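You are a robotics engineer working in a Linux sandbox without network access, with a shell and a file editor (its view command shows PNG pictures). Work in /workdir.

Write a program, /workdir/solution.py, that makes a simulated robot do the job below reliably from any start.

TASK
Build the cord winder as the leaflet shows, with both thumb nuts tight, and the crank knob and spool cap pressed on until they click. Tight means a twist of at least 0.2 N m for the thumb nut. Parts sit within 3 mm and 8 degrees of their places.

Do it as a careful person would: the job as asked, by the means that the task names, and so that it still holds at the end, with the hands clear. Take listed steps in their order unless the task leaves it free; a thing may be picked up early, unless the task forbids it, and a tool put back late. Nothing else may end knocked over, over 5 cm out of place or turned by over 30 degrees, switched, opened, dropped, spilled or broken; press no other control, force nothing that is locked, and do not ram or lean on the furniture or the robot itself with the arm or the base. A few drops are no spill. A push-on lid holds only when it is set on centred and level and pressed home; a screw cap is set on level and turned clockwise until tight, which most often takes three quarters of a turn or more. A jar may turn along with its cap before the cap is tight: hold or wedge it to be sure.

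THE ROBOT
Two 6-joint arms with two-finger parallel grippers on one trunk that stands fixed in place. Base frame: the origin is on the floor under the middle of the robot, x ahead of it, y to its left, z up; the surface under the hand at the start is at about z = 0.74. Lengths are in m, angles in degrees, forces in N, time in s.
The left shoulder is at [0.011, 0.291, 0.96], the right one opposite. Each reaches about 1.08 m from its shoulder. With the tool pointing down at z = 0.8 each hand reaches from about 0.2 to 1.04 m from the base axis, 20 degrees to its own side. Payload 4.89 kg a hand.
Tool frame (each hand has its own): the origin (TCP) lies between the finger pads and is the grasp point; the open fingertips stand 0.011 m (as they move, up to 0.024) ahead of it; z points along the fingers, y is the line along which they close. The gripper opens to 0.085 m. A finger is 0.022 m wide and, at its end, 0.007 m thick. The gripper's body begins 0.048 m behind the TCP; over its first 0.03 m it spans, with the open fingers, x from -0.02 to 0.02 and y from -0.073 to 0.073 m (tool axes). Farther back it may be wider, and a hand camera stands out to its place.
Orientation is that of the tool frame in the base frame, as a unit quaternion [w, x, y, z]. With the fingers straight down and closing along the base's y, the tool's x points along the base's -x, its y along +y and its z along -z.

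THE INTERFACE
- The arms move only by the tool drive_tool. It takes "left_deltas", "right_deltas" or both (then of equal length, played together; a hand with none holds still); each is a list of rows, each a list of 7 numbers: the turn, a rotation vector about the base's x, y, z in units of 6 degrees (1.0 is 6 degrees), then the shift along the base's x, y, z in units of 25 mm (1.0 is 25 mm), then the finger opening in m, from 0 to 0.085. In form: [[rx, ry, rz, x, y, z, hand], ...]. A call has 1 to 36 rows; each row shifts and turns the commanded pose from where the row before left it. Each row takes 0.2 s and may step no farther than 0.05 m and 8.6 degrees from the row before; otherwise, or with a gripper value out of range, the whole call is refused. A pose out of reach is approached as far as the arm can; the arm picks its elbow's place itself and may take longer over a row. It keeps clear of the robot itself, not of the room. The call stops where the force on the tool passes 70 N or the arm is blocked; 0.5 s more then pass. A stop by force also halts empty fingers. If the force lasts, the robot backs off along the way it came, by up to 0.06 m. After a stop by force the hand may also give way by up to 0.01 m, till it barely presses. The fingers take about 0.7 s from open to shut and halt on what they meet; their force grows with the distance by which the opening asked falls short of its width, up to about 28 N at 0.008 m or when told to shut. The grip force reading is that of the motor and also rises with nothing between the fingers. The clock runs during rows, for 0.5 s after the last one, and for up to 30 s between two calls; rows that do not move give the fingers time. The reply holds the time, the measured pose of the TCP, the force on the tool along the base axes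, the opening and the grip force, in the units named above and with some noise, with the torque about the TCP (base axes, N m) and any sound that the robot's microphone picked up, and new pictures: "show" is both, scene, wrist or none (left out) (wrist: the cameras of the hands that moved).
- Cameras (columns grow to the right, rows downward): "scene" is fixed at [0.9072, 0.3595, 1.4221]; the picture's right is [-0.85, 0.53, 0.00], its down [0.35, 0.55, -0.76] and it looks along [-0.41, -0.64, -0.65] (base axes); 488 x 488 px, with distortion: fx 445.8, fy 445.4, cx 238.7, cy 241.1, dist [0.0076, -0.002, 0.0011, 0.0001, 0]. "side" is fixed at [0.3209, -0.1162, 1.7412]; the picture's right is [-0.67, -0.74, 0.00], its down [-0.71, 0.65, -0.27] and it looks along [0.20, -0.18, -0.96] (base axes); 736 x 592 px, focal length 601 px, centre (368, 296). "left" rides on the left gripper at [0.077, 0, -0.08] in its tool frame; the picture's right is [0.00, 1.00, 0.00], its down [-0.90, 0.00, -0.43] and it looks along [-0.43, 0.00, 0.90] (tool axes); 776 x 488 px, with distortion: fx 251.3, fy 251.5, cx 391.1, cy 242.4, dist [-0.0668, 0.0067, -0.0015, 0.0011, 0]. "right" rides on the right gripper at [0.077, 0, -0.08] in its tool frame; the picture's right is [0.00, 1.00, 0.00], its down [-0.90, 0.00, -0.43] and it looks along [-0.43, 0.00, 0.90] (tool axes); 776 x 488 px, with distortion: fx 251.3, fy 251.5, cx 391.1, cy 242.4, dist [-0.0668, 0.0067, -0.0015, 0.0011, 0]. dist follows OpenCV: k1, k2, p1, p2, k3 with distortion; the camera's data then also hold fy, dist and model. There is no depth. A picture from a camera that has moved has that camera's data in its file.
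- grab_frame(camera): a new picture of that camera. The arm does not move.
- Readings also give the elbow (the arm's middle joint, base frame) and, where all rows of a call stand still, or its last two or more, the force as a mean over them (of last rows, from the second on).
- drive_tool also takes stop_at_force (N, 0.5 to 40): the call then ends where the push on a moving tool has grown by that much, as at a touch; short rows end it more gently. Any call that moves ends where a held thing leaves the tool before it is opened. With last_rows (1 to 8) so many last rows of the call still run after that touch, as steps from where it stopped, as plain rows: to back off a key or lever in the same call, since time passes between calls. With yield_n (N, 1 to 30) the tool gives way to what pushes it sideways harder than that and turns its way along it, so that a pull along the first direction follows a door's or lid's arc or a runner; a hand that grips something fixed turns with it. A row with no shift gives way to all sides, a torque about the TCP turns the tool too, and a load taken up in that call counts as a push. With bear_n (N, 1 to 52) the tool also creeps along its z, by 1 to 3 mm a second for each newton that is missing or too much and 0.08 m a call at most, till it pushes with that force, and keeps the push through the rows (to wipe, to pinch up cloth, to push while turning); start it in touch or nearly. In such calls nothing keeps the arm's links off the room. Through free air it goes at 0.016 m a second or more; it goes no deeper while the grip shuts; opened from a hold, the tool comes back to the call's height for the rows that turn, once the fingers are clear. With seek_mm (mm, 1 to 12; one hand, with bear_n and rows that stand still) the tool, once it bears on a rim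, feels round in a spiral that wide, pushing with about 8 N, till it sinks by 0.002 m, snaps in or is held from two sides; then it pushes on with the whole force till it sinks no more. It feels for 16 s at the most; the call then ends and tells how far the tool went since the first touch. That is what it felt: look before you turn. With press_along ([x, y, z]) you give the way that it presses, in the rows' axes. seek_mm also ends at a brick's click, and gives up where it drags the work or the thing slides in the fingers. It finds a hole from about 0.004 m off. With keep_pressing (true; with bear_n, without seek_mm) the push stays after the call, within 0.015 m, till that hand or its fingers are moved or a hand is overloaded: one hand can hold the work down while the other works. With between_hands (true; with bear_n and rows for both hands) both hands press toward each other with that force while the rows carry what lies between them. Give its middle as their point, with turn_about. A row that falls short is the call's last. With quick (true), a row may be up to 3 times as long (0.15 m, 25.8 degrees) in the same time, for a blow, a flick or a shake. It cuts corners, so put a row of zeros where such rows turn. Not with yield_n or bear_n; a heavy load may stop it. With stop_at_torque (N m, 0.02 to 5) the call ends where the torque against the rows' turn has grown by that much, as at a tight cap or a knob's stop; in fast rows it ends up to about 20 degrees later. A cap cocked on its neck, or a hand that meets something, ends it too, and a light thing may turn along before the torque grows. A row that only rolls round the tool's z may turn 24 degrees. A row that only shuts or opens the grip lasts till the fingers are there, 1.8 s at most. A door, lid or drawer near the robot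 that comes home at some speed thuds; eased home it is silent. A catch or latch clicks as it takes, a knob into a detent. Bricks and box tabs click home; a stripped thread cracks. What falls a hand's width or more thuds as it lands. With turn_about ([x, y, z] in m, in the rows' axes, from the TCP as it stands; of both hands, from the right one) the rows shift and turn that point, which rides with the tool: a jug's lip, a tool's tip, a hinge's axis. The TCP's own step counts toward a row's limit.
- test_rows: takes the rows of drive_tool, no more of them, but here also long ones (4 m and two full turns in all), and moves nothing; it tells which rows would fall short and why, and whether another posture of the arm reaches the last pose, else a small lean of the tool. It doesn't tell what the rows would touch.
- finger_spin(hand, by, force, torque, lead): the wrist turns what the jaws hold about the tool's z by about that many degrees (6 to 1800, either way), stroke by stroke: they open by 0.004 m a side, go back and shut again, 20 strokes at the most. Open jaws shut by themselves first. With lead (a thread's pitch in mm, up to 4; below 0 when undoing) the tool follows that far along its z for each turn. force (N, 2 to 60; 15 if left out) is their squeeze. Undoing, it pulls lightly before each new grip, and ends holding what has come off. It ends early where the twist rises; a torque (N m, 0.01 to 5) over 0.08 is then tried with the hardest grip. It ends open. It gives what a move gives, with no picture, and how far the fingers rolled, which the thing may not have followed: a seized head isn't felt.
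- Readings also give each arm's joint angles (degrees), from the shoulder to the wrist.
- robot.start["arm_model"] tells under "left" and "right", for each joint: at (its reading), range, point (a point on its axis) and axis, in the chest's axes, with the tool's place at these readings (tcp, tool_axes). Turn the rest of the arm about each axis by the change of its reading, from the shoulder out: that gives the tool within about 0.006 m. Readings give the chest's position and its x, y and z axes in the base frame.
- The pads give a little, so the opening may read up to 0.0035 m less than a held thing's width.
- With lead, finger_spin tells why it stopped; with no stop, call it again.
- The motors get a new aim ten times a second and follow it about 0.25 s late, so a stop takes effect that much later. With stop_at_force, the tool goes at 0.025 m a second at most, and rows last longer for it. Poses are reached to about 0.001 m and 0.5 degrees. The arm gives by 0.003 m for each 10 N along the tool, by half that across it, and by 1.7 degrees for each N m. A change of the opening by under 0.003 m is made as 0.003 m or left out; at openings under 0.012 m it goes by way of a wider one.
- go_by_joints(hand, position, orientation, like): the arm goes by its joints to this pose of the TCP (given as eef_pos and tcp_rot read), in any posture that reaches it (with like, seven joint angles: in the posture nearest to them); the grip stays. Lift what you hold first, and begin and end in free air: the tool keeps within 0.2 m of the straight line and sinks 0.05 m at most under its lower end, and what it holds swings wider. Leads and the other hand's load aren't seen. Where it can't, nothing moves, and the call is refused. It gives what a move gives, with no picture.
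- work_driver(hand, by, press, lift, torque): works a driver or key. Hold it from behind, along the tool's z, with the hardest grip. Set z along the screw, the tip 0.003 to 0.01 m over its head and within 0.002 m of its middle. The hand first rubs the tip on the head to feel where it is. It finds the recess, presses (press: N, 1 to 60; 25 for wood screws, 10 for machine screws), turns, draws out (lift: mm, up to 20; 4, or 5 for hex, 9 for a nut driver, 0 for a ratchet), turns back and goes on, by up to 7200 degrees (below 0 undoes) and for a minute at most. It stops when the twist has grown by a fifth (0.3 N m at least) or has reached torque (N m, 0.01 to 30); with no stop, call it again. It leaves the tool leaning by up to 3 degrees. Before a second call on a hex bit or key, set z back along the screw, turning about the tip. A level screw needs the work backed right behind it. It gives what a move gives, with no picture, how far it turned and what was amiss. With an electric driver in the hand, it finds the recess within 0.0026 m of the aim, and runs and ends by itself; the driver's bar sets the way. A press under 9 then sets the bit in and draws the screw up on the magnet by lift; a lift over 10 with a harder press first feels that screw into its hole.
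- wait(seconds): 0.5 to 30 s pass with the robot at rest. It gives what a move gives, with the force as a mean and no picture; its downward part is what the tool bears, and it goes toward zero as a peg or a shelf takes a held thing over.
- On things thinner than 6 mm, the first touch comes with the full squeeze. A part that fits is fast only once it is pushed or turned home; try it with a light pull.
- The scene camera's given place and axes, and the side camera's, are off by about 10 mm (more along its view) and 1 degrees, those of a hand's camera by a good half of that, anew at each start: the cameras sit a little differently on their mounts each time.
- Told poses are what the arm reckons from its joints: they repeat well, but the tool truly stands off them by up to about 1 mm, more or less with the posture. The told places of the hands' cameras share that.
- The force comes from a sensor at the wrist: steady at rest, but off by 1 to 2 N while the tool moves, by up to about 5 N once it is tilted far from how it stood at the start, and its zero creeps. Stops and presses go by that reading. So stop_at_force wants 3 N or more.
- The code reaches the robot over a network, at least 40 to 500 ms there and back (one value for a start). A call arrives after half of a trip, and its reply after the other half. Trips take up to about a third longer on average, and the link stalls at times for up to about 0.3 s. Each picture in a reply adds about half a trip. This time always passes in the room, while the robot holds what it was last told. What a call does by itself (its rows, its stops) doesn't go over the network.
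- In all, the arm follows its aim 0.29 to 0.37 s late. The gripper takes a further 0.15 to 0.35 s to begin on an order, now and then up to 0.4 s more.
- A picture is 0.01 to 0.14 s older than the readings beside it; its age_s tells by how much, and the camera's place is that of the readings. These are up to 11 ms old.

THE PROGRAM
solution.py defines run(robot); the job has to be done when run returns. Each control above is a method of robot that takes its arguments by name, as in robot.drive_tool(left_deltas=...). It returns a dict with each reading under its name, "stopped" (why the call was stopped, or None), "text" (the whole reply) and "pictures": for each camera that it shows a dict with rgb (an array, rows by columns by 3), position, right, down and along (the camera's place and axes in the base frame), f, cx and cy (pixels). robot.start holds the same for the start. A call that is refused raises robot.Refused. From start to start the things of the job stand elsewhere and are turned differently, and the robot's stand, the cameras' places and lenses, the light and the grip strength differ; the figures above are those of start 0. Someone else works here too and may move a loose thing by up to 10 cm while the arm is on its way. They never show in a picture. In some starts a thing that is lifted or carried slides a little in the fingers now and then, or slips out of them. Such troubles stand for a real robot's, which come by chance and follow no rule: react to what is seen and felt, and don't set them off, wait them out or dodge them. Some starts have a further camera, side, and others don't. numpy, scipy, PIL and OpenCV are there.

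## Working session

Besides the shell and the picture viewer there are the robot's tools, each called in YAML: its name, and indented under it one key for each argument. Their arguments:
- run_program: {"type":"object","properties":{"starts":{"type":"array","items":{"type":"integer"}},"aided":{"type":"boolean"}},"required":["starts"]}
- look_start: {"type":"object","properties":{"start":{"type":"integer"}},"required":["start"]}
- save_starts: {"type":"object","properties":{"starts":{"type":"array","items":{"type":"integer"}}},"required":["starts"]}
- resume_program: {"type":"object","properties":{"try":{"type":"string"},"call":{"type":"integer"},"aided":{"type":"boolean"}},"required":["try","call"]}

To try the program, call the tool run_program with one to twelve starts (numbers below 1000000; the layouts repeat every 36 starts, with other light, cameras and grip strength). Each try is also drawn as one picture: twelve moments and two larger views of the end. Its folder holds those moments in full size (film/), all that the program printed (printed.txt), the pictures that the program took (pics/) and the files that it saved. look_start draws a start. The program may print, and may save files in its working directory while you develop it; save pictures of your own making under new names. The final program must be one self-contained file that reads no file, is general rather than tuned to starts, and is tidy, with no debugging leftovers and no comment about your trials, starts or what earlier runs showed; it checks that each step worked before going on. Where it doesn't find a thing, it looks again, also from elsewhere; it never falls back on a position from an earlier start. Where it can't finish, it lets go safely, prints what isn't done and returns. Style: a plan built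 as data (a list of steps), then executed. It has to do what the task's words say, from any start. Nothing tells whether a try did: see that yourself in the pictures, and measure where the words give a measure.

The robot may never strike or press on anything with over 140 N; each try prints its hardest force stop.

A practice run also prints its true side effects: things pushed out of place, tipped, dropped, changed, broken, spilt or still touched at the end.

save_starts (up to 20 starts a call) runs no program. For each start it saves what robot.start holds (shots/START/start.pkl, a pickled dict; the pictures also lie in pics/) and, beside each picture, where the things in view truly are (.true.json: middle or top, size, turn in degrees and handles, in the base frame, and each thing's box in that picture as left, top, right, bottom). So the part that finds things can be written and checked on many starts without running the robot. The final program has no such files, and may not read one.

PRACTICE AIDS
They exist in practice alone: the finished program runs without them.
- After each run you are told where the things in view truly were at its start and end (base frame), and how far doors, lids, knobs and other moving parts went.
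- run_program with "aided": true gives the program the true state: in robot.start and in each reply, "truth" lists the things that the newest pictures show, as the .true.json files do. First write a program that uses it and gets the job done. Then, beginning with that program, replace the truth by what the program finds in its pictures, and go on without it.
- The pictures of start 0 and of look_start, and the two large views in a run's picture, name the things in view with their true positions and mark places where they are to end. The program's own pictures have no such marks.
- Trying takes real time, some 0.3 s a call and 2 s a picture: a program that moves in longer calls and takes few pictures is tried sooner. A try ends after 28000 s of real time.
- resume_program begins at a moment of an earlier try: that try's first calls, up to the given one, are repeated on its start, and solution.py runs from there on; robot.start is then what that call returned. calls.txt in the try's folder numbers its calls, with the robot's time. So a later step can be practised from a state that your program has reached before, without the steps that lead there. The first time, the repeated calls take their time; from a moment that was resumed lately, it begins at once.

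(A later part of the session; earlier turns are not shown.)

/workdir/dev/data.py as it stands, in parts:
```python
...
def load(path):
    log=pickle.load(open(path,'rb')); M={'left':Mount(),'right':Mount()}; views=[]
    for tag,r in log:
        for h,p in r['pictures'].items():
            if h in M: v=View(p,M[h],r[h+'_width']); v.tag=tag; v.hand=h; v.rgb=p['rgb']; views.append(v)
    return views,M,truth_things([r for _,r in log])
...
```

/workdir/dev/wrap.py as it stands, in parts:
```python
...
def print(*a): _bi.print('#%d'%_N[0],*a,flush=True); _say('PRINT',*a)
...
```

```bash
cd /workdir; cat > /tmp/b.py <<'E'
import pickle,glob,numpy as np
np.set_printoptions(precision=4,suppress=True)
fs=sorted(glob.glob('/workdir/shots/*/start.pkl'))
print(len(fs))
for f in fs[:3]:
    d=pickle.load(open(f,'rb'))
    print(f,d['chest position'] if 'chest position' in d else [k for k in d])
    for j in d['arm_model']['left']['joints'] if 'joints' in d['arm_model']['left'] else [d['arm_model']['left']]: print(j)
E
python /tmp/b.py
```

```text
36
/workdir/shots/0/start.pkl [0.0, 0.0001, 0.9602]
{'at': [20.62, 26.76, 0.0, 75.69, 102.53, 90.0, 20.44], 'range': [[-170.0, 170.0], [-95.0, 112.0], [0.0, 0.0], [2.0, 164.0], [-66.0, 273.0], [-170.0, 170.0], [-175.0, 175.0]], 'point': [[0.06, 0.42, 0.0], [0.0114, 0.2908, 0.0], [0.0114, 0.2908, 0.0], [0.2366, 0.346, 0.3795], [0.5949, 0.2112, 0.295], [0.5502, 0.0924, 0.295], [0.6439, 0.0571, 0.1952]], 'axis': [[0.0, 0.0, -1.0], [0.3522, 0.9359, 0.0], [0.0, 0.0, 0.0], [0.3522, 0.9359, 0.0], [-0.3522, -0.9359, 0.0], [0.9359, -0.3522, 0.0016], [-0.0014, 0.0006, 1.0]], 'slides': [False, False, False, False, False, False, False], 'tcp': [0.6441, 0.057, 0.0531], 'tool_axes': [[-1.0, 0.0032, -0.0014], [0.0032, 1.0, -0.0006], [0.0014, -0.0006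, -1.0]]}
/workdir/shots/1/start.pkl [-0.0, -0.0001, 0.96]
{'at': [16.72, 7.7, 0.0, 89.69, 97.41, 90.0, 16.71], 'range': [[-170.0, 170.0], [-95.0, 112.0], [0.0, 0.0], [2.0, 164.0], [-66.0, 273.0], [-170.0, 170.0], [-175.0, 175.0]], 'point': [[0.06, 0.42, 0.0], [0.0203, 0.2878, 0.0], [0.0203, 0.2878, 0.0], [0.1125, 0.3969, 0.4212], [0.4849, 0.2851, 0.3707], [0.4483, 0.1634, 0.3707], [0.5441, 0.1347, 0.2708]], 'axis': [[0.0, 0.0, -1.0], [0.2877, 0.9577, 0.0], [0.0, 0.0, 0.0], [0.2877, 0.9577, 0.0], [-0.2877, -0.9577, 0.0], [0.9577, -0.2877, 0.0004], [-0.0003, 0.0001, 1.0]], 'slides': [False, False, False, False, False, False, False], 'tcp': [0.5442, 0.1346, 0.1287], 'tool_axes': [[-1.0, 0.0001, -0.0003], [0.0001, 1.0, -0.0001], [0.0003, -0.0001, -1.0]]}
/workdir/shots/10/start.pkl [-0.0001, 0.0, 0.9601]
{'at': [20.15, 26.85, 0.0, 78.0, 104.79, 90.0, 20.1], 'range': [[-170.0, 170.0], [-95.0, 112.0], [0.0, 0.0], [2.0, 164.0], [-66.0, 273.0], [-170.0, 170.0], [-175.0, 175.0]], 'point': [[0.06, 0.42, 0.0], [0.0125, 0.2904, 0.0], [0.0125, 0.2904, 0.0], [0.2378, 0.3473, 0.3792], [0.5935, 0.2168, 0.2787], [0.5498, 0.0976, 0.2787], [0.6436, 0.0632, 0.1786]], 'axis': [[0.0, 0.0, -1.0], [0.3444, 0.9388, 0.0], [0.0, 0.0, 0.0], [0.3444, 0.9388, 0.0], [-0.3444, -0.9388, 0.0], [0.9388, -0.3444, -0.0011], [0.001, -0.0004, 1.0]], 'slides': [False, False, False, False, False, False, False], 'tcp': [0.6434, 0.0632, 0.0365], 'tool_axes': [[-1.0, 0.0008, 0.001], [0.0008, 1.0, 0.0004], [-0.001, 0.0004, -1.0]]}
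```

```bash
cd /workdir; awk '/STEP screw_on/{c++} c>=1 && /STEP put_on crank/{exit} c>=1' runs/031_start132/dev.log | cut -c1-190 | head -230
```

```text
#93 t287 STEP screw_on thumb nut cpu 54 rss 261
#94 t288  arc [  66.3 -253.7]
#94 t288  grasp thumb nut right drawback 0 lean 0 roll 70
#95 t292  recognise thumb nut  [-0.1  0.3  2.1] 0.60
#95 t292  grasp thumb nut right drawback 0 lean 0 roll 72
#97 t297    drive_ right {'stop_at_force': 6} [829.5 -38.8 816.4] F [ 0.2 -0.8  0.5] w49.6   
#97 t297  recognise thumb nut  [-0.   0.4  0.1] 0.62
#98 t301    drive_ right {'stop_at_force': 6} [828.6 -38.2 766.6] F [ 0.7 -0.1  0.1] w49.6   
#99 t303  held thumb nut w26.0 [ 0.4  1.5 -0.5 -0.1 -0.1 -0.2] 0.58
#100 t310  base [-0.6 -0.2 -0. ] 0.57
#100 t310  hold True [ 0.1 -0.   0.   0.   0.  -0. ] 0.53
#101 t312  base [-0.4 -0.2 -0. ] 0.55
#101 t312  hold True [ 0.   0.   0.   0.   0.  -0.1] 0.54
#103 t315    drive_ right {'stop_at_force': 4} [ 833.9 -333.   815.6] F [-0.3  0.4  0.6] w25.6  stopped in row 5 (right hand): force 
#104 t319    drive_ right {'bear_n': 4} [ 834.  -332.9  815.6] F [-0.1 -0.1  2.8] w25.6   
#104 t319  wiggle 0.5 0 sank 0.0
#105 t320    drive_ right {'stop_at_force': 4} [ 834.  -332.8  815.5] F [0.3 0.2 0.9] w25.6  stopped in row 3 (right hand): force 
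#106 t325    drive_ right {'bear_n': 4} [ 833.2 -331.7  814.2] F [-1.4  2.3  3.5] w25.3   
#106 t325  wiggle 1.1 0 sank 1.3
#107 t326    drive_ right {'stop_at_force': 4} [ 833.4 -331.8  814. ] F [-0.6  2.8  2.2] w25.3  stopped in row 3 (right hand): force 
#108 t330    drive_ right {'bear_n': 4} [ 833.3 -331.7  813.8] F [-1.3  3.6  3.5] w25.3   
#108 t330  wiggle 1.7 0 sank 0.2
#109 t331    drive_ right {'stop_at_force': 4} [ 833.4 -331.7  813.7] F [-1.1  3.4  2. ] w25.3  stopped in row 3 (right hand): force 
#110 t336    drive_ right {'bear_n': 4} [ 833.3 -331.4  808.6] F [-2.   3.   2.8] w25.3   
#110 t336  wiggle 2.3 0 sank 5.1
#111 t337    drive_ right {'stop_at_force': 4} [ 833.3 -331.4  808.6] F [0.8 0.2 1. ] w25.3  stopped in row 3 (right hand): force 
#112 t338    drive_ right {'bear_n': 4} [ 833.3 -331.4  808.6] F [-0.8  0.2  3.8] w25.3   
#112 t338  lowered [ 1.   0.9  4.7  0.1 -0.2 -0.1]
#113 t342    drive_ right {'bear_n': 4} [ 831.2 -331.4  808.3] F [ 2.1 -0.7  3.5] w25.3   
#115 t348  base [-0.9  0.2  0. ] 0.54
#131 t412    drive_ right {'stop_at_torque': 0.09} [ 832.3 -330.9  803.2] F [-0.7  0.2  0. ] w25.3 Tz -0.070 stopped in row 8 (right hand): the torque grew by the amount asked 
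#131 t412  ran down 1920
#133 t418  base [-1.1 -0.1  0. ] 0.53
#136 t426    drive_ right {'stop_at_torque': 0.22} [ 832.9 -331.4  802.8] F [-0.4  1.  -0.5] w25.3 Tz -0.200 stopped in row 9 (right hand): the torque grew by the amount asked 
#137 t427  tight True
#139 t430  base [-0.9 -0.1  0. ] 0.54
#142 t435    drive_ right {'stop_at_torque': 0.28} [ 832.2 -331.1  804.3] F [0.8 0.1 0.6] w25.6 Tz -0.060 stopped in row 3 (right hand): the torque grew by the amount asked 
#143 t436  tight True
#143 t436 STEP screw_on thumb nut cpu 56 rss 261
#144 t438  arc [ 52. -48.]
#144 t438  grasp thumb nut left drawback 13 lean 10 roll -46
#146 t450  recognise thumb nut  [-0.7  0.3  2. ] 0.58
#146 t450  grasp thumb nut left drawback 13 lean 10 roll -54
#148 t456    drive_ left {'stop_at_force': 6} [945.2 138.6 817.4] F [0.  0.9 0. ] w49.6   
#148 t456  recognise thumb nut  [ 0.2 -0.3  0.1] 0.52
#149 t460    drive_ left {'stop_at_force': 6} [945.1 138.8 766.4] F [ 0.2  0.8 -0.3] w49.6   
#150 t462  held thumb nut w26.0 [ 0.3 -2.5  2.   0.2  0.1  0.2] 0.54
#151 t466  hold True [ 0.1 -0.2 -0.  -0.  -0.   0.1] 0.59
#153 t470    drive_ left {'stop_at_force': 3} [767.7  15.3 766.5] F [0.5 0.7 0.5] w26.0  stopped in row 9 (left hand): force 
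#155 t474  put down thumb nut [769.8   9.5 747.6] lean 0 known 1
#155 t474  grasp thumb nut right drawback 0 lean 0 roll 38
#157 t484  recognise thumb nut  [-0.3  2.1  1.4] 0.61
#157 t484  grasp thumb nut right drawback 0 lean 0 roll 40
#159 t489    drive_ right {'stop_at_force': 6} [769.3  11.1 816.7] F [ 0.  -0.1  0.3] w49.6   
#159 t489  recognise thumb nut  [0.2 0.3 0. ] 0.61
#160 t493    drive_ right {'stop_at_force': 6} [769.7  12.3 766.4] F [ 0.  -0.1  0.6] w49.6   
#162 t497 PRINT Setback: the fingers did not close on the thumb nut as they should.
#166 t512  base [-1.1  0.2  0.1] 0.76
#166 t512  arc [ 51.9 -48.1]
#171 t532    drive_ right {'stop_at_force': 6} [757.9  17.6 800.7] F [-0.6 -0.5  1.2] w85.1   
#173 t540    drive_ right {'stop_at_force': 6} [693.6  29.6 801.5] F [-1.   0.2  0.6] w85.1   
#175 t548    drive_ right {'stop_at_force': 6} [726.1  86.4 801.1] F [-0.4 -0.5  0.5] w85.1   
#175 t548  examined thumb nut [730.  46. 746.] -> [725.7  59.1 747.5] lean 0 agr 0.50 
#175 t548  grasp thumb nut right drawback 0 lean 0 roll -83
#176 t560  recognise thumb nut  [-0.9  0.5  0. ] 0.70
#176 t560  grasp thumb nut right drawback 0 lean 0 roll -73
#178 t565    drive_ right {'stop_at_force': 6} [725.2  58.3 816.5] F [-1.   0.4  0.3] w50.0   
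#178 t565  recognise thumb nut  [ 0.1 -0.7 -0. ] 0.65
#179 t569    drive_ right {'stop_at_force': 6} [725.8  58.4 766.2] F [ 0.  -0.8  0.8] w50.0   
#180 t570  held thumb nut w25.3 [ 0.   0.1  0.   0.  -0.3  0. ] 0.44
#181 t577  base [ 0.2 -0.1 -0.1] 0.63
#181 t577  hold True [-0.4 -0.1  0.  -0.  -0.  -0. ] 0.53
#182 t579  base [-0.4 -0.3 -0.1] 0.64
#182 t579  hold True [-0.2 -0.1  0.  -0.   0.  -0. ] 0.57
#185 t583    drive_ right {'stop_at_force': 4} [ 832.2 -144.9  814.9] F [-0.3 -0.7  0.3] w25.3  stopped in row 6 (right hand): force 
#186 t588    drive_ right {'bear_n': 4} [ 832.1 -145.3  814.9] F [-0.3 -0.5  2.5] w25.3   
#186 t588  wiggle 0.5 0 sank 0.0
#187 t589    drive_ right {'stop_at_force': 4} [ 832.1 -145.3  814.9] F [ 0.2 -0.5  1.4] w25.3  stopped in row 3 (right hand): force 
#188 t593    drive_ right {'bear_n': 4} [ 831.8 -145.2  814.8] F [-2.5 -0.6  3.5] w25.3   
#188 t593  wiggle 1.1 0 sank 0.1
#189 t594    drive_ right {'stop_at_force': 4} [ 831.8 -145.1  814.8] F [-0.3 -0.1  1.4] w25.3  stopped in row 3 (right hand): force 
#190 t598    drive_ right {'bear_n': 4} [ 831.2 -143.6  813.7] F [-4.4  2.9  4.7] w25.3   
#190 t598  wiggle 1.7 0 sank 1.1
#191 t600    drive_ right {'stop_at_force': 4} [ 831.3 -143.6  813.7] F [-1.2  2.8  2.8] w25.3  stopped in row 3 (right hand): force 
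#192 t604    drive_ right {'bear_n': 4} [ 831.6 -144.   814.2] F [-3.3  1.6  4.1] w25.3   
#192 t604  wiggle 2.3 0 sank -0.5
#192 t604 PRINT Setback: the thumb nut does not find its seat.
#193 t608  hold True [ 0.   0.1  0.  -0.   0.  -0. ] 0.53
#195 t612    drive_ right {'stop_at_force': 3} [710.3 -50.2 765.8] F [ 0.  -0.3  1.8] w25.3  stopped in row 10 (right hand): force 
#197 t616  put down thumb nut [710.  -49.6 747.6] lean 0 known 1
#201 t630  base [ 0.1 -0.   0. ] 0.75
#201 t630  arc [ 51.9 -48.1]
#201 t630  grasp thumb nut right drawback 0 lean 0 roll -99
#202 t635  recognise thumb nut  [ 2.6 -0.3  1.6] 0.71
#202 t635  grasp thumb nut right drawback 0 lean 0 roll -88
#204 t640    drive_ right {'stop_at_force': 6} [710.4 -51.9 816.6] F [ 1.  -0.3  1.3] w49.2   
#204 t640  recognise thumb nut  [-0.1  0.   0. ] 0.69
#205 t644    drive_ right {'stop_at_force': 6} [710.7 -52.  766.3] F [-0.6 -0.7  0.8] w49.2   
#206 t646  held thumb nut w25.3 [-0.1 -0.1 -0.5  0.3  0.2 -0.1] 0.44
#207 t653  base [ 0.2 -0.1 -0.1] 0.65
#207 t653  hold True [ 0.7 -0.1  0.   0.  -0.  -0. ] 0.50
#208 t655  base [-0.5 -0.2 -0.1] 0.65
#208 t655  hold True [ 0.2 -0.1  0.   0.  -0.  -0. ] 0.55
#210 t658    drive_ right {'stop_at_force': 4} [ 831.8 -145.5  815. ] F [ 0.  -0.5  1.4] w25.3  stopped in row 6 (right hand): force 
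#211 t663    drive_ right {'bear_n': 4} [ 831.4 -146.   814.9] F [ 0.  -0.1  3.6] w25.3   
#211 t663  wiggle 0.5 0 sank 0.1
#212 t664    drive_ right {'stop_at_force': 4} [ 831.3 -146.   814.9] F [ 0.6 -0.1  1.7] w25.3  stopped in row 3 (right hand): force 
#213 t668    drive_ right {'bear_n': 4} [ 831.7 -145.8  814.9] F [-1.2 -0.7  4. ] w25.3   
#213 t668  wiggle 1.1 0 sank -0.0
#214 t670    drive_ right {'stop_at_force': 4} [ 831.6 -145.8  814.9] F [ 0.1 -0.4  2.2] w25.3  stopped in row 3 (right hand): force 
#215 t674    drive_ right {'bear_n': 4} [ 831.1 -144.2  814.3] F [-1.1  2.9  2.6] w25.3   
#215 t674  wiggle 1.7 0 sank 0.6
#216 t675    drive_ right {'stop_at_force': 4} [ 831.1 -144.2  814.2] F [-1.3  2.7  1.8] w25.3  stopped in row 3 (right hand): force 
#217 t679    drive_ right {'bear_n': 4} [ 831.2 -144.5  814.3] F [-1.3  3.   3.8] w24.9   
#217 t679  wiggle 2.3 0 sank -0.1
#217 t679 PRINT Setback: the thumb nut does not find its seat.
#218 t684  hold True [ 0.1  0.   0.   0.  -0.  -0. ] 0.53
#220 t688    drive_ right {'stop_at_force': 3} [710.5 -51.3 766. ] F [-0.3 -0.9  1.2] w24.9  stopped in row 9 (right hand): force 
#222 t690  put down thumb nut [710.  -50.4 747.6] lean 0 known 1
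#226 t705  base [-0. -0.  0.] 0.74
#226 t705  arc [ 51.9 -48.1]
#226 t705  grasp thumb nut right drawback 0 lean 0 roll -99
#227 t710  recognise thumb nut  [-2.5  1.5  1.1] 0.71
#227 t710  grasp thumb nut right drawback 0 lean 0 roll -88
#229 t716    drive_ right {'stop_at_force': 6} [711.1 -53.4 816.2] F [ 0.2 -0.2  1. ] w49.2   
#229 t716  recognise thumb nut  [ 0.1 -0.1  0. ] 0.67
#230 t720    drive_ right {'stop_at_force': 6} [711.1 -53.4 766.1] F [-0.7 -0.2  0.7] w49.2   
#231 t721  held thumb nut w25.3 [ 0.7 -0.2 -0.1  0.1 -0.1 -0.3] 0.44
#232 t728  base [ 0.1  0.1 -0.1] 0.64
#232 t728  hold True [-0.5  0.4  0.  -0.  -0.   0. ] 0.52
#233 t730  base [-0.3 -0.  -0.1] 0.65
#233 t730  hold True [-0.  0.  0. -0. -0.  0.] 0.56
#235 t734    drive_ right {'stop_at_force': 4} [ 831.1 -144.3  815.1] F [-0.3 -0.3  1.4] w25.3  stopped in row 6 (right hand): force 
#236 t738    drive_ right {'bear_n': 4} [ 831.  -144.7  815.1] F [-0.2 -0.7  3.3] w25.3   
#236 t738  wiggle 0.5 0 sank 0.0
#237 t739    drive_ right {'stop_at_force': 4} [ 830.9 -144.7  815.1] F [ 0.1 -0.6  2. ] w25.3  stopped in row 3 (right hand): force 
#238 t743    drive_ right {'bear_n': 4} [ 830.8 -145.2  815.1] F [-0.9 -0.7  3.1] w25.3   
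#238 t743  wiggle 1.1 0 sank -0.0
#239 t745    drive_ right {'stop_at_force': 4} [ 830.8 -145.3  815.1] F [-0.5 -0.7  1.8] w25.3  stopped in row 3 (right hand): force 
#240 t749    drive_ right {'bear_n': 4} [ 830.5 -143.4  814.1] F [-1.6  2.5  4.8] w25.3   
#240 t749  wiggle 1.7 0 sank 1.0
#241 t750    drive_ right {'stop_at_force': 4} [ 830.6 -143.4  813.9] F [-1.3  2.6  1.7] w25.3  stopped in row 3 (right hand): force 
#242 t754    drive_ right {'bear_n': 4} [ 830.7 -143.9  814.6] F [-1.5  3.3  3.5] w25.3   
#242 t754  wiggle 2.3 0 sank -0.7
#242 t754 PRINT Setback: the thumb nut does not find its seat.
#243 t759  hold True [ 0.  -0.1 -0.  -0.   0.  -0. ] 0.53
#245 t763    drive_ right {'stop_at_force': 3} [709.6 -50.1 766.3] F [ 0.1 -0.4  1.2] w25.3  stopped in row 9 (right hand): force 
#247 t766  put down thumb nut [709.8 -50.  747.6] lean 0 known 1
#251 t780  base [ 0.1 -0.  -0.1] 0.73
#251 t780  arc [ 52. -48.]
#251 t780  grasp thumb nut right drawback 0 lean 0 roll -89
#252 t785  recognise thumb nut  [ 1.3 -2.3 -4.4] 0.72
#252 t785  grasp thumb nut right drawback 0 lean 0 roll -84
#254 t791    drive_ right {'stop_at_force': 6} [710.3 -52.1 816. ] F [ 0.6 -0.4  1.5] w49.2   
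#254 t791  recognise thumb nut  [-0.3  0.4  0. ] 0.67
#255 t795    drive_ right {'stop_at_force': 6} [710.5 -51.9 766.4] F [-0.1 -0.5  1.7] w49.2   
#256 t796  held thumb nut w25.6 [ 0.1 -0.1 -0.5 -0.   0.   0. ] 0.43
#257 t803  base [-0.1 -0.1 -0. ] 0.66
#257 t803  hold True [ 0.2 -0.5  0.   0.   0.   0. ] 0.56
#258 t805  base [-0.4 -0.3 -0. ] 0.66
#258 t805  hold True [ 0.1 -0.1  0.   0.   0.   0. ] 0.59
#261 t809    drive_ right {'stop_at_force': 4} [ 831.6 -145.8  815.2] F [0.6 0.  1.2] w25.6  stopped in row 5 (right hand): force 
#262 t814    drive_ right {'bear_n': 4} [ 831.2 -145.3  815.2] F [ 0.2 -0.2  3.8] w25.6   
#262 t814  wiggle 0.5 0 sank 0.0
#263 t815    drive_ right {'stop_at_force': 4} [ 831.2 -145.3  815.1] F [ 0.4 -0.3  1.9] w25.6  stopped in row 3 (right hand): force 
#264 t819    drive_ right {'bear_n': 4} [ 830.6 -144.1  814.5] F [-1.7  3.4  3.2] w25.6   
#264 t819  wiggle 1.1 0 sank 0.6
#265 t821    drive_ right {'stop_at_force': 4} [ 830.8 -144.1  814. ] F [0.6 0.7 1. ] w25.6  stopped in row 3 (right hand): force 
#266 t825    drive_ right {'bear_n': 4} [ 831.3 -144.3  813.9] F [0.3 1.8 2.6] w25.3   
#266 t825  wiggle 1.7 0 sank 0.1
#267 t826    drive_ right {'stop_at_force': 4} [ 831.3 -144.1  813.7] F [-0.3  0.9  1.2] w25.3  stopped in row 3 (right hand): force 
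#268 t830    drive_ right {'bear_n': 4} [ 830.5 -143.5  808.4] F [-3.9  6.   3.1] w25.3   
#268 t830  wiggle 2.3 0 sank 5.3
#269 t832    drive_ right {'stop_at_force': 4} [ 830.5 -143.5  808.4] F [-0.8  0.4  1.5] w25.3  stopped in row 3 (right hand): force 
#270 t833    drive_ right {'bear_n': 4} [ 830.5 -143.5  808.3] F [-0.9 -0.6  5.2] w25.3   
#270 t833  lowered [ 1.1 -1.8  4.4 -0.  -0.2  0.1]
#271 t837    drive_ right {'bear_n': 4} [ 830.6 -143.6  808.1] F [4.6 0.7 3. ] w25.3   
#273 t843  base [-1.1  0.2  0. ] 0.61
#316 t959    drive_ right {'stop_at_torque': 0.09} [ 829.7 -145.2  802.4] F [-1.   0.   1.2] w25.6 Tz -0.020 stopped in row 5 (right hand): the torque grew by the amount asked 
#316 t959  ran down 2000
#318 t964  base [-1.   0.2  0.1] 0.61
#321 t970    drive_ right {'stop_at_torque': 0.22} [ 831.1 -144.8  803. ] F [-1.9  0.3  1.1] w25.3 Tz -0.200 stopped in row 8 (right hand): the torque grew by the amount asked 
#322 t972  tight True
#324 t974  base [-0.8  0.5  0.1] 0.60
#328 t983    drive_ right {'stop_at_torque': 0.28} [ 830.6 -144.3  802.2] F [-0.2 -0.3  1.2] w25.3 Tz -0.130 stopped in row 10 (right hand): the torque grew by the amount asked 
#329 t984  tight True
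```

```bash
cd /workdir; ls runs/*/dev.log | wc -l; ls runs/*/dev.log | sed 's/_start.*//' | uniq -c | tr '\n' ' '; df -h /workdir | tail -1
```

```text
64
      1 runs/014      12 runs/015       8 runs/016       2 runs/017       1 runs/018       1 runs/019       1 runs/020       8 runs/022       8 runs/023       1 runs/024       8 runs/025       1 runs/026       4 runs/030       8 runs/031 /dev/vda        252G   11G   71G  14% /
```

```bash
cd /workdir; cat src/b_vision.py
```

```text
# ---------------------------------------------------------------- pictures

CAMERA_IN_TOOL = pose((0.0765, 0, -0.0802), axes=np.array([[0, -0.9026, -0.4305], [1, 0, 0], [0, -0.4305, 0.9026]]))
MOUNT_SPREAD = np.r_[[6 * MM] * 3, [np.radians(0.7)] * 3]
WOOD = (4.85, 0.23, 0.35)
# The tone of each paint against the table (see View.tone), and how far it scatters.
PAINTS = {
    "wood": ((0, 0, 0), (0.35, 0.035, 0.055)),
    "green": ((-0.5, -0.45, -0.11), (0.35, 0.11, 0.07)),
    "white": ((0.2, -0.165, -0.27), (0.35, 0.05, 0.06)),
    "grey": ((-0.35, -0.13, -0.24), (0.27, 0.06, 0.08)),
    "black": ((-1.2, -0.07, -0.16), (0.3, 0.08, 0.15)),
    "yellow": ((-0.3, 0.06, 0.8), (0.45, 0.08, 0.3)),
    "orange": ((-0.7, 0.48, 0.55), (0.35, 0.1, 0.3)),
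    "red": ((-0.8, 0.85, -0.02), (0.35, 0.18, 0.15)),
    "blue": ((-0.55, -0.57, -0.85), (0.4, 0.16, 0.14)),
}


def spread(shift_mm=(0, 0, 0), turn_degrees=(0, 0, 0)):
    return np.r_[np.multiply(shift_mm, MM), np.radians(turn_degrees)]


ON_TABLE = spread((10, 10, 0), (0, 0, 15))
NEAR_BY = spread((2, 2, 0), (0, 0, 3))
ANYHOW = spread((6, 6, 6), (12, 12, 12))
NARROW, WIDE = (2, 1.5), (6, 4, 2.5, 1.5)


class Mount:
    """How a hand's camera sits off its told place, as a step in the camera's own frame."""

    def __init__(self):
        self.step = np.zeros(6)
        self.doubt = 8 * MM


class View:
    """A picture of a hand's camera, with the geometry to look things up in it."""

    def __init__(self, picture, mount, opening):
        self.image = cv2.GaussianBlur(picture["rgb"].astype(np.float32), (0, 0), 0.6)
        self.matrix = np.array([[picture["f"], 0, picture["cx"]],
                                [0, picture.get("fy", picture["f"]), picture["cy"]], [0, 0, 1]])
        self.distortion = np.array(picture.get("dist", np.zeros(5)), float)
        left, _, right = np.linalg.svd(np.c_[picture["right"], picture["down"], picture["along"]])
        self.told = pose(picture["position"], axes=left @ right)
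        self.tool = self.told @ inverse(CAMERA_IN_TOOL)
        self.mount, self.gripper = mount, gripper(round(opening / MM))

    @property
    def camera(self):
        return self.told @ nudged(np.eye(4), self.mount.step)

    def project(self, points):
        """Pixels of points; what lies far outside the lens's field lands outside the picture."""
        local = apply(inverse(self.camera), points)
        x, y = (local[..., k] / np.maximum(local[..., 2], 1e-3) for k in (0, 1))
        k1, k2, p1, p2, k3 = self.distortion
        square = np.minimum(x * x + y * y, 5.0)
        radial = 1 + square * (k1 + square * (k2 + square * k3))
        x, y = np.clip(x, -3, 3), np.clip(y, -3, 3)
        bent = np.stack([x * radial + 2 * p1 * x * y + p2 * (square + 2 * x * x),
                         y * radial + 2 * p2 * x * y + p1 * (square + 2 * y * y)], axis=-1)
        return bent * np.diag(self.matrix)[:2] + self.matrix[:2, 2]

    def on_plane(self, pixels, height):
        """Where the rays through these pixels meet a level plane."""
        flat = cv2.undistortPointsIter(np.asarray(pixels, float).reshape(-1, 1, 2), self.matrix, self.distortion,
                                       None, None, (cv2.TERM_CRITERIA_COUNT, 20, 0))[:, 0]
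        camera = self.camera
        rays = np.c_[flat, np.ones(len(flat))] @ camera[:3, :3].T
        return camera[:3, 3] + rays * ((height - camera[2, 3]) / np.minimum(rays[:, 2:], -0.05))

    def shows(self, points, blockers=(), border=6):
        """Which points lie in the picture and behind neither the fingers nor the blockers."""
        pixels = self.project(points)
        shown = ((pixels > border) & (pixels < np.array(self.image.shape[1::-1]) - border)).all(1)
        eye = self.camera[:3, 3]
        covers = [(self.gripper, self.tool, self.mount.doubt)] + [(thing.shape, thing.frame, MM) for thing in blockers]
        for shape, frame, margin in covers:
            back = inverse(frame)
            local, local_eye = apply(back, points), apply(back, eye)
            aside = np.linalg.norm(np.cross(unit(local - local_eye), shape.middle - local_eye), axis=1)
            index = np.flatnonzero(shown & (aside < shape.radius + margin))
            if len(index):
                near_eye = local[index] + 0.8 * (local_eye - local[index])
                shown[index] = ~shape.hides(local[index], near_eye if shape is self.gripper else local_eye, margin)
        return shown

    def tone(self):
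        """Each pixel's brightness, red over green and green over blue, as logarithms and relative to the table."""
        tone = cv2.transform(np.log(self.image + 4), np.array([[1 / 3, 1 / 3, 1 / 3], [1, -1, 0], [0, 1, -1]]))
        some, table = tone[::6, ::6].reshape(-1, 3), np.array(WOOD)
        for window in (0.15, 0.1, 0.06):
            alike = (np.linalg.norm(some[:, 1:] - table[1:], axis=1) < window) & (some[:, 0] > table[0] - 0.6)
            table = np.median(some[alike], axis=0) if alike.sum() > 50 else table
        return tone - table.astype(np.float32)

    def painted(self, paint):
        """How likely each pixel shows this paint, and not the table or some other one."""
        own, table = (cv2.transform(cv2.transform(self.tone, np.c_[np.eye(3), np.negative(middle)]) ** 2,
                                    np.power([scatter], -2.0)) for middle, scatter in (PAINTS[paint], PAINTS["wood"]))
        rival = 10 if paint == "wood" else np.minimum(table + 3, 10)
        return 1 / (1 + np.exp(np.minimum((own - rival) / 2, 30)))

    def clear(self, blockers=()):
        """A mask of the pixels in which neither the fingers nor the blockers hide the table."""
        height, width = self.image.shape[:2]
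        pixels = np.stack(np.meshgrid(np.arange(3.5, width, 8), np.arange(3.5, height, 8)), axis=-1)
        shown = self.shows(self.on_plane(pixels, TABLE), blockers).reshape(pixels.shape[:2])
        return cv2.resize(shown.astype(np.float32), (width, height))

    def sample(self, pixels, layer=None, method=cv2.INTER_LINEAR):
        pixels = np.asarray(pixels, np.float32)
        return cv2.remap(self.image if layer is None else layer, pixels[..., 0], pixels[..., 1], method,
                         borderMode=cv2.BORDER_REPLICATE)


class Edges:
    """A thing's edges as one view should show them, matched with the nearest edges in the picture."""

    def __init__(self, view, thing, blockers=(), detail=CREASES):
        shape, frame = thing.shape, thing.frame
        index = shape.seen_from(apply(inverse(frame), view.camera[:3, 3]), detail)
        points = apply(frame, shape.points[index])
        shown = view.shows(points, [other for other in blockers if other is not thing])
        self.view, self.points, index = view, points[shown], index[shown]
        self.share = shown.sum() / max(len(shown), 1)
        self.pixels = view.project(self.points)
        along = (view.project(self.points + 1e-4 * shape.tangents[index] @ frame[:3, :3].T) - self.pixels) / 1e-4
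        self.length = np.linalg.norm(along, axis=1) * shape.stretch[index]
        self.along = unit(along)
        self.across = self.along[:, ::-1] * [1, -1]

    def match(self, reach):
        """Finds each point's gap (pixels) to an edge within reach, and how clear that edge is (0 to 1)."""
        steps = np.arange(-reach - 1, reach + 1.01, 0.25)
        lines = self.pixels[:, None] + steps[:, None] * self.across[:, None]
        profile = np.mean([self.view.sample(lines + shift * self.along[:, None], method=cv2.INTER_CUBIC)
                           for shift in (-0.8, 0, 0.8)], axis=0)
        slope = np.linalg.norm(profile[:, 4:] - profile[:, :-4], axis=2)
        before, here, after = slope[:, :-2], slope[:, 1:-1], slope[:, 2:]
        merit = (here >= np.maximum(before, after)) * here * np.exp(-0.5 * (steps[3:-3] / reach) ** 2)
        best = np.arange(len(merit)), merit.argmax(1)
        before, here, after = before[best], here[best], after[best]
        vertex = np.clip(0.5 * (before - after) / np.minimum(before - 2 * here + after, -1e-6), -1, 1)
        self.gap = steps[3:-3][best[1]] + 0.25 * vertex
        self.clarity = (merit[best] > 0) * here ** 2 / (here ** 2 + 12.0 ** 2)
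        return self

    def slopes(self, frame):
        """How the points move across their edges (pixels) with a small step of the thing in this frame."""
        pull = np.stack([((self.view.project(self.points + 1e-4 * axis) - self.pixels) * self.across).sum(1) / 1e-4
                         for axis in np.eye(3)], axis=1)
        return np.c_[pull @ frame[:3, :3], np.cross(self.points - frame[:3, 3], pull) @ frame[:3, :3]]


def matched(views, thing, reach, blockers, detail=None):
    """A thing's edges in each view. Creases lie close together, so unless told only a short reach matches them."""
    detail = detail if detail is not None else CREASES if reach < 3 else OUTLINE
    found = [Edges(view, thing, blockers, detail) for view in views]
    return [edges.match(reach) for edges in found if len(edges.points) >= 8]


def robust_step(slopes, matches, reach, offset, spreads):
    """The step that closes most gaps, drawn towards the starting guess, from which it stands off by offset."""
    gaps = np.concatenate([edges.gap for edges in matches])
    trust = np.concatenate([edges.clarity * np.minimum(edges.length, 3) for edges in matches])
    scaled = slopes * spreads
    drawn = offset / np.where(spreads > 0, spreads, np.inf)
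    step = np.zeros(len(spreads))
    for scale in np.geomspace(1.5, 0.4, 6) * reach:
        weights = trust / (1 + ((gaps - scaled @ step) / scale) ** 2) ** 2
        step = np.linalg.solve(scaled.T @ (scaled * weights[:, None]) + np.eye(len(step)),
                               scaled.T @ (weights * gaps) - drawn)
    return step * spreads


def fit(thing, views, blockers, spreads=ON_TABLE, reaches=NARROW, riders=()):
    """Moves a thing, together with its riders, onto their edges in the pictures."""
    starts, about, total = {each: each.frame for each in (thing, *riders)}, pose(thing.middle), np.zeros(6)
    for reach in reaches:
        matches = [edges for each in starts for edges in matched(views, each, reach, blockers)]
        if not matches:
            return
        moved = about @ pose(total[:3])
        total += robust_step(np.vstack([edges.slopes(moved) for edges in matches]), matches, reach, total, spreads)
        for each, start in starts.items():
            each.frame = about @ nudged(np.eye(4), total) @ inverse(about) @ start


def borne_out(thing, views, blockers, detail):
    """The length (pixels) of a thing's edges that the pictures bear out, and the length that they should show."""
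    matches = matched(views, thing, 2, blockers, detail)
    return np.array([sum((edges.length * edges.clarity / (1 + (edges.gap / 0.9) ** 4)).sum() for edges in matches),
                     sum(edges.length.sum() for edges in matches)])


def agreement(thing, views, blockers=(), detail=OUTLINE, riders=()):
    """The share of the edges of a thing and its riders that the pictures bear out."""
    borne, total = sum(borne_out(each, views, blockers, detail) for each in (thing, *riders))
    return borne / max(total, 30)


def try_out(thing, frames, views, blockers, spreads=NEAR_BY, reaches=NARROW, riders=()):
    """Fits a thing from each of these poses, keeps the fit that the pictures bear out best, and tells how well."""
    seats, outcomes = {each: inverse(thing.frame) @ each.frame for each in (thing, *riders)}, []

    def put(frame):
        for each, seat in seats.items():
            each.frame = frame @ seat

    for frame in frames:
        put(frame)
        fit(thing, views, blockers, spreads, reaches, riders)
        outcomes.append((agreement(thing, views, blockers, CREASES, riders), thing.frame))
    share, frame = likeliest(outcomes)
    put(frame)
    return share


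def spun(frame, turns):
    return [frame @ pose(yaw=turn) for turn in turns]


def shifted(frame, way, lengths_mm):
    return [pose(way * length * MM) @ frame for length in lengths_mm]


def calibrate(things, views, reaches):
    """Fits the cameras' mounts together with the places of things that stand on the table."""
    mounts = list({id(view.mount): view.mount for view in views}.values())
    spreads = np.concatenate([MOUNT_SPREAD] * len(mounts) + [ON_TABLE] * len(things))
    for reach in reaches:
        rows, matches = [], []
        for number, thing in enumerate(things, len(mounts)):
            for edges in matched(views, thing, reach, things):
                row = np.zeros((len(edges.points), len(spreads) // 6, 6))
                row[:, number] = edges.slopes(pose(thing.frame[:3, 3]))
                row[:, mounts.index(edges.view.mount)] = -edges.slopes(edges.view.camera)
                rows.append(row.reshape(len(row), -1))
                matches.append(edges)
        if not matches:
            return
        offset = np.concatenate([mount.step for mount in mounts] + [np.zeros(6 * len(things))])
        steps = robust_step(np.vstack(rows), matches, reach, offset, spreads).reshape(-1, 6)
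        for mount, step in zip(mounts, steps):
            mount.step = mount.step + step
        for thing, step in zip(things, steps[len(mounts):]):
            thing.frame = nudged(thing.frame, step)
    for mount in mounts:
        mount.doubt = 1.5 * MM
```

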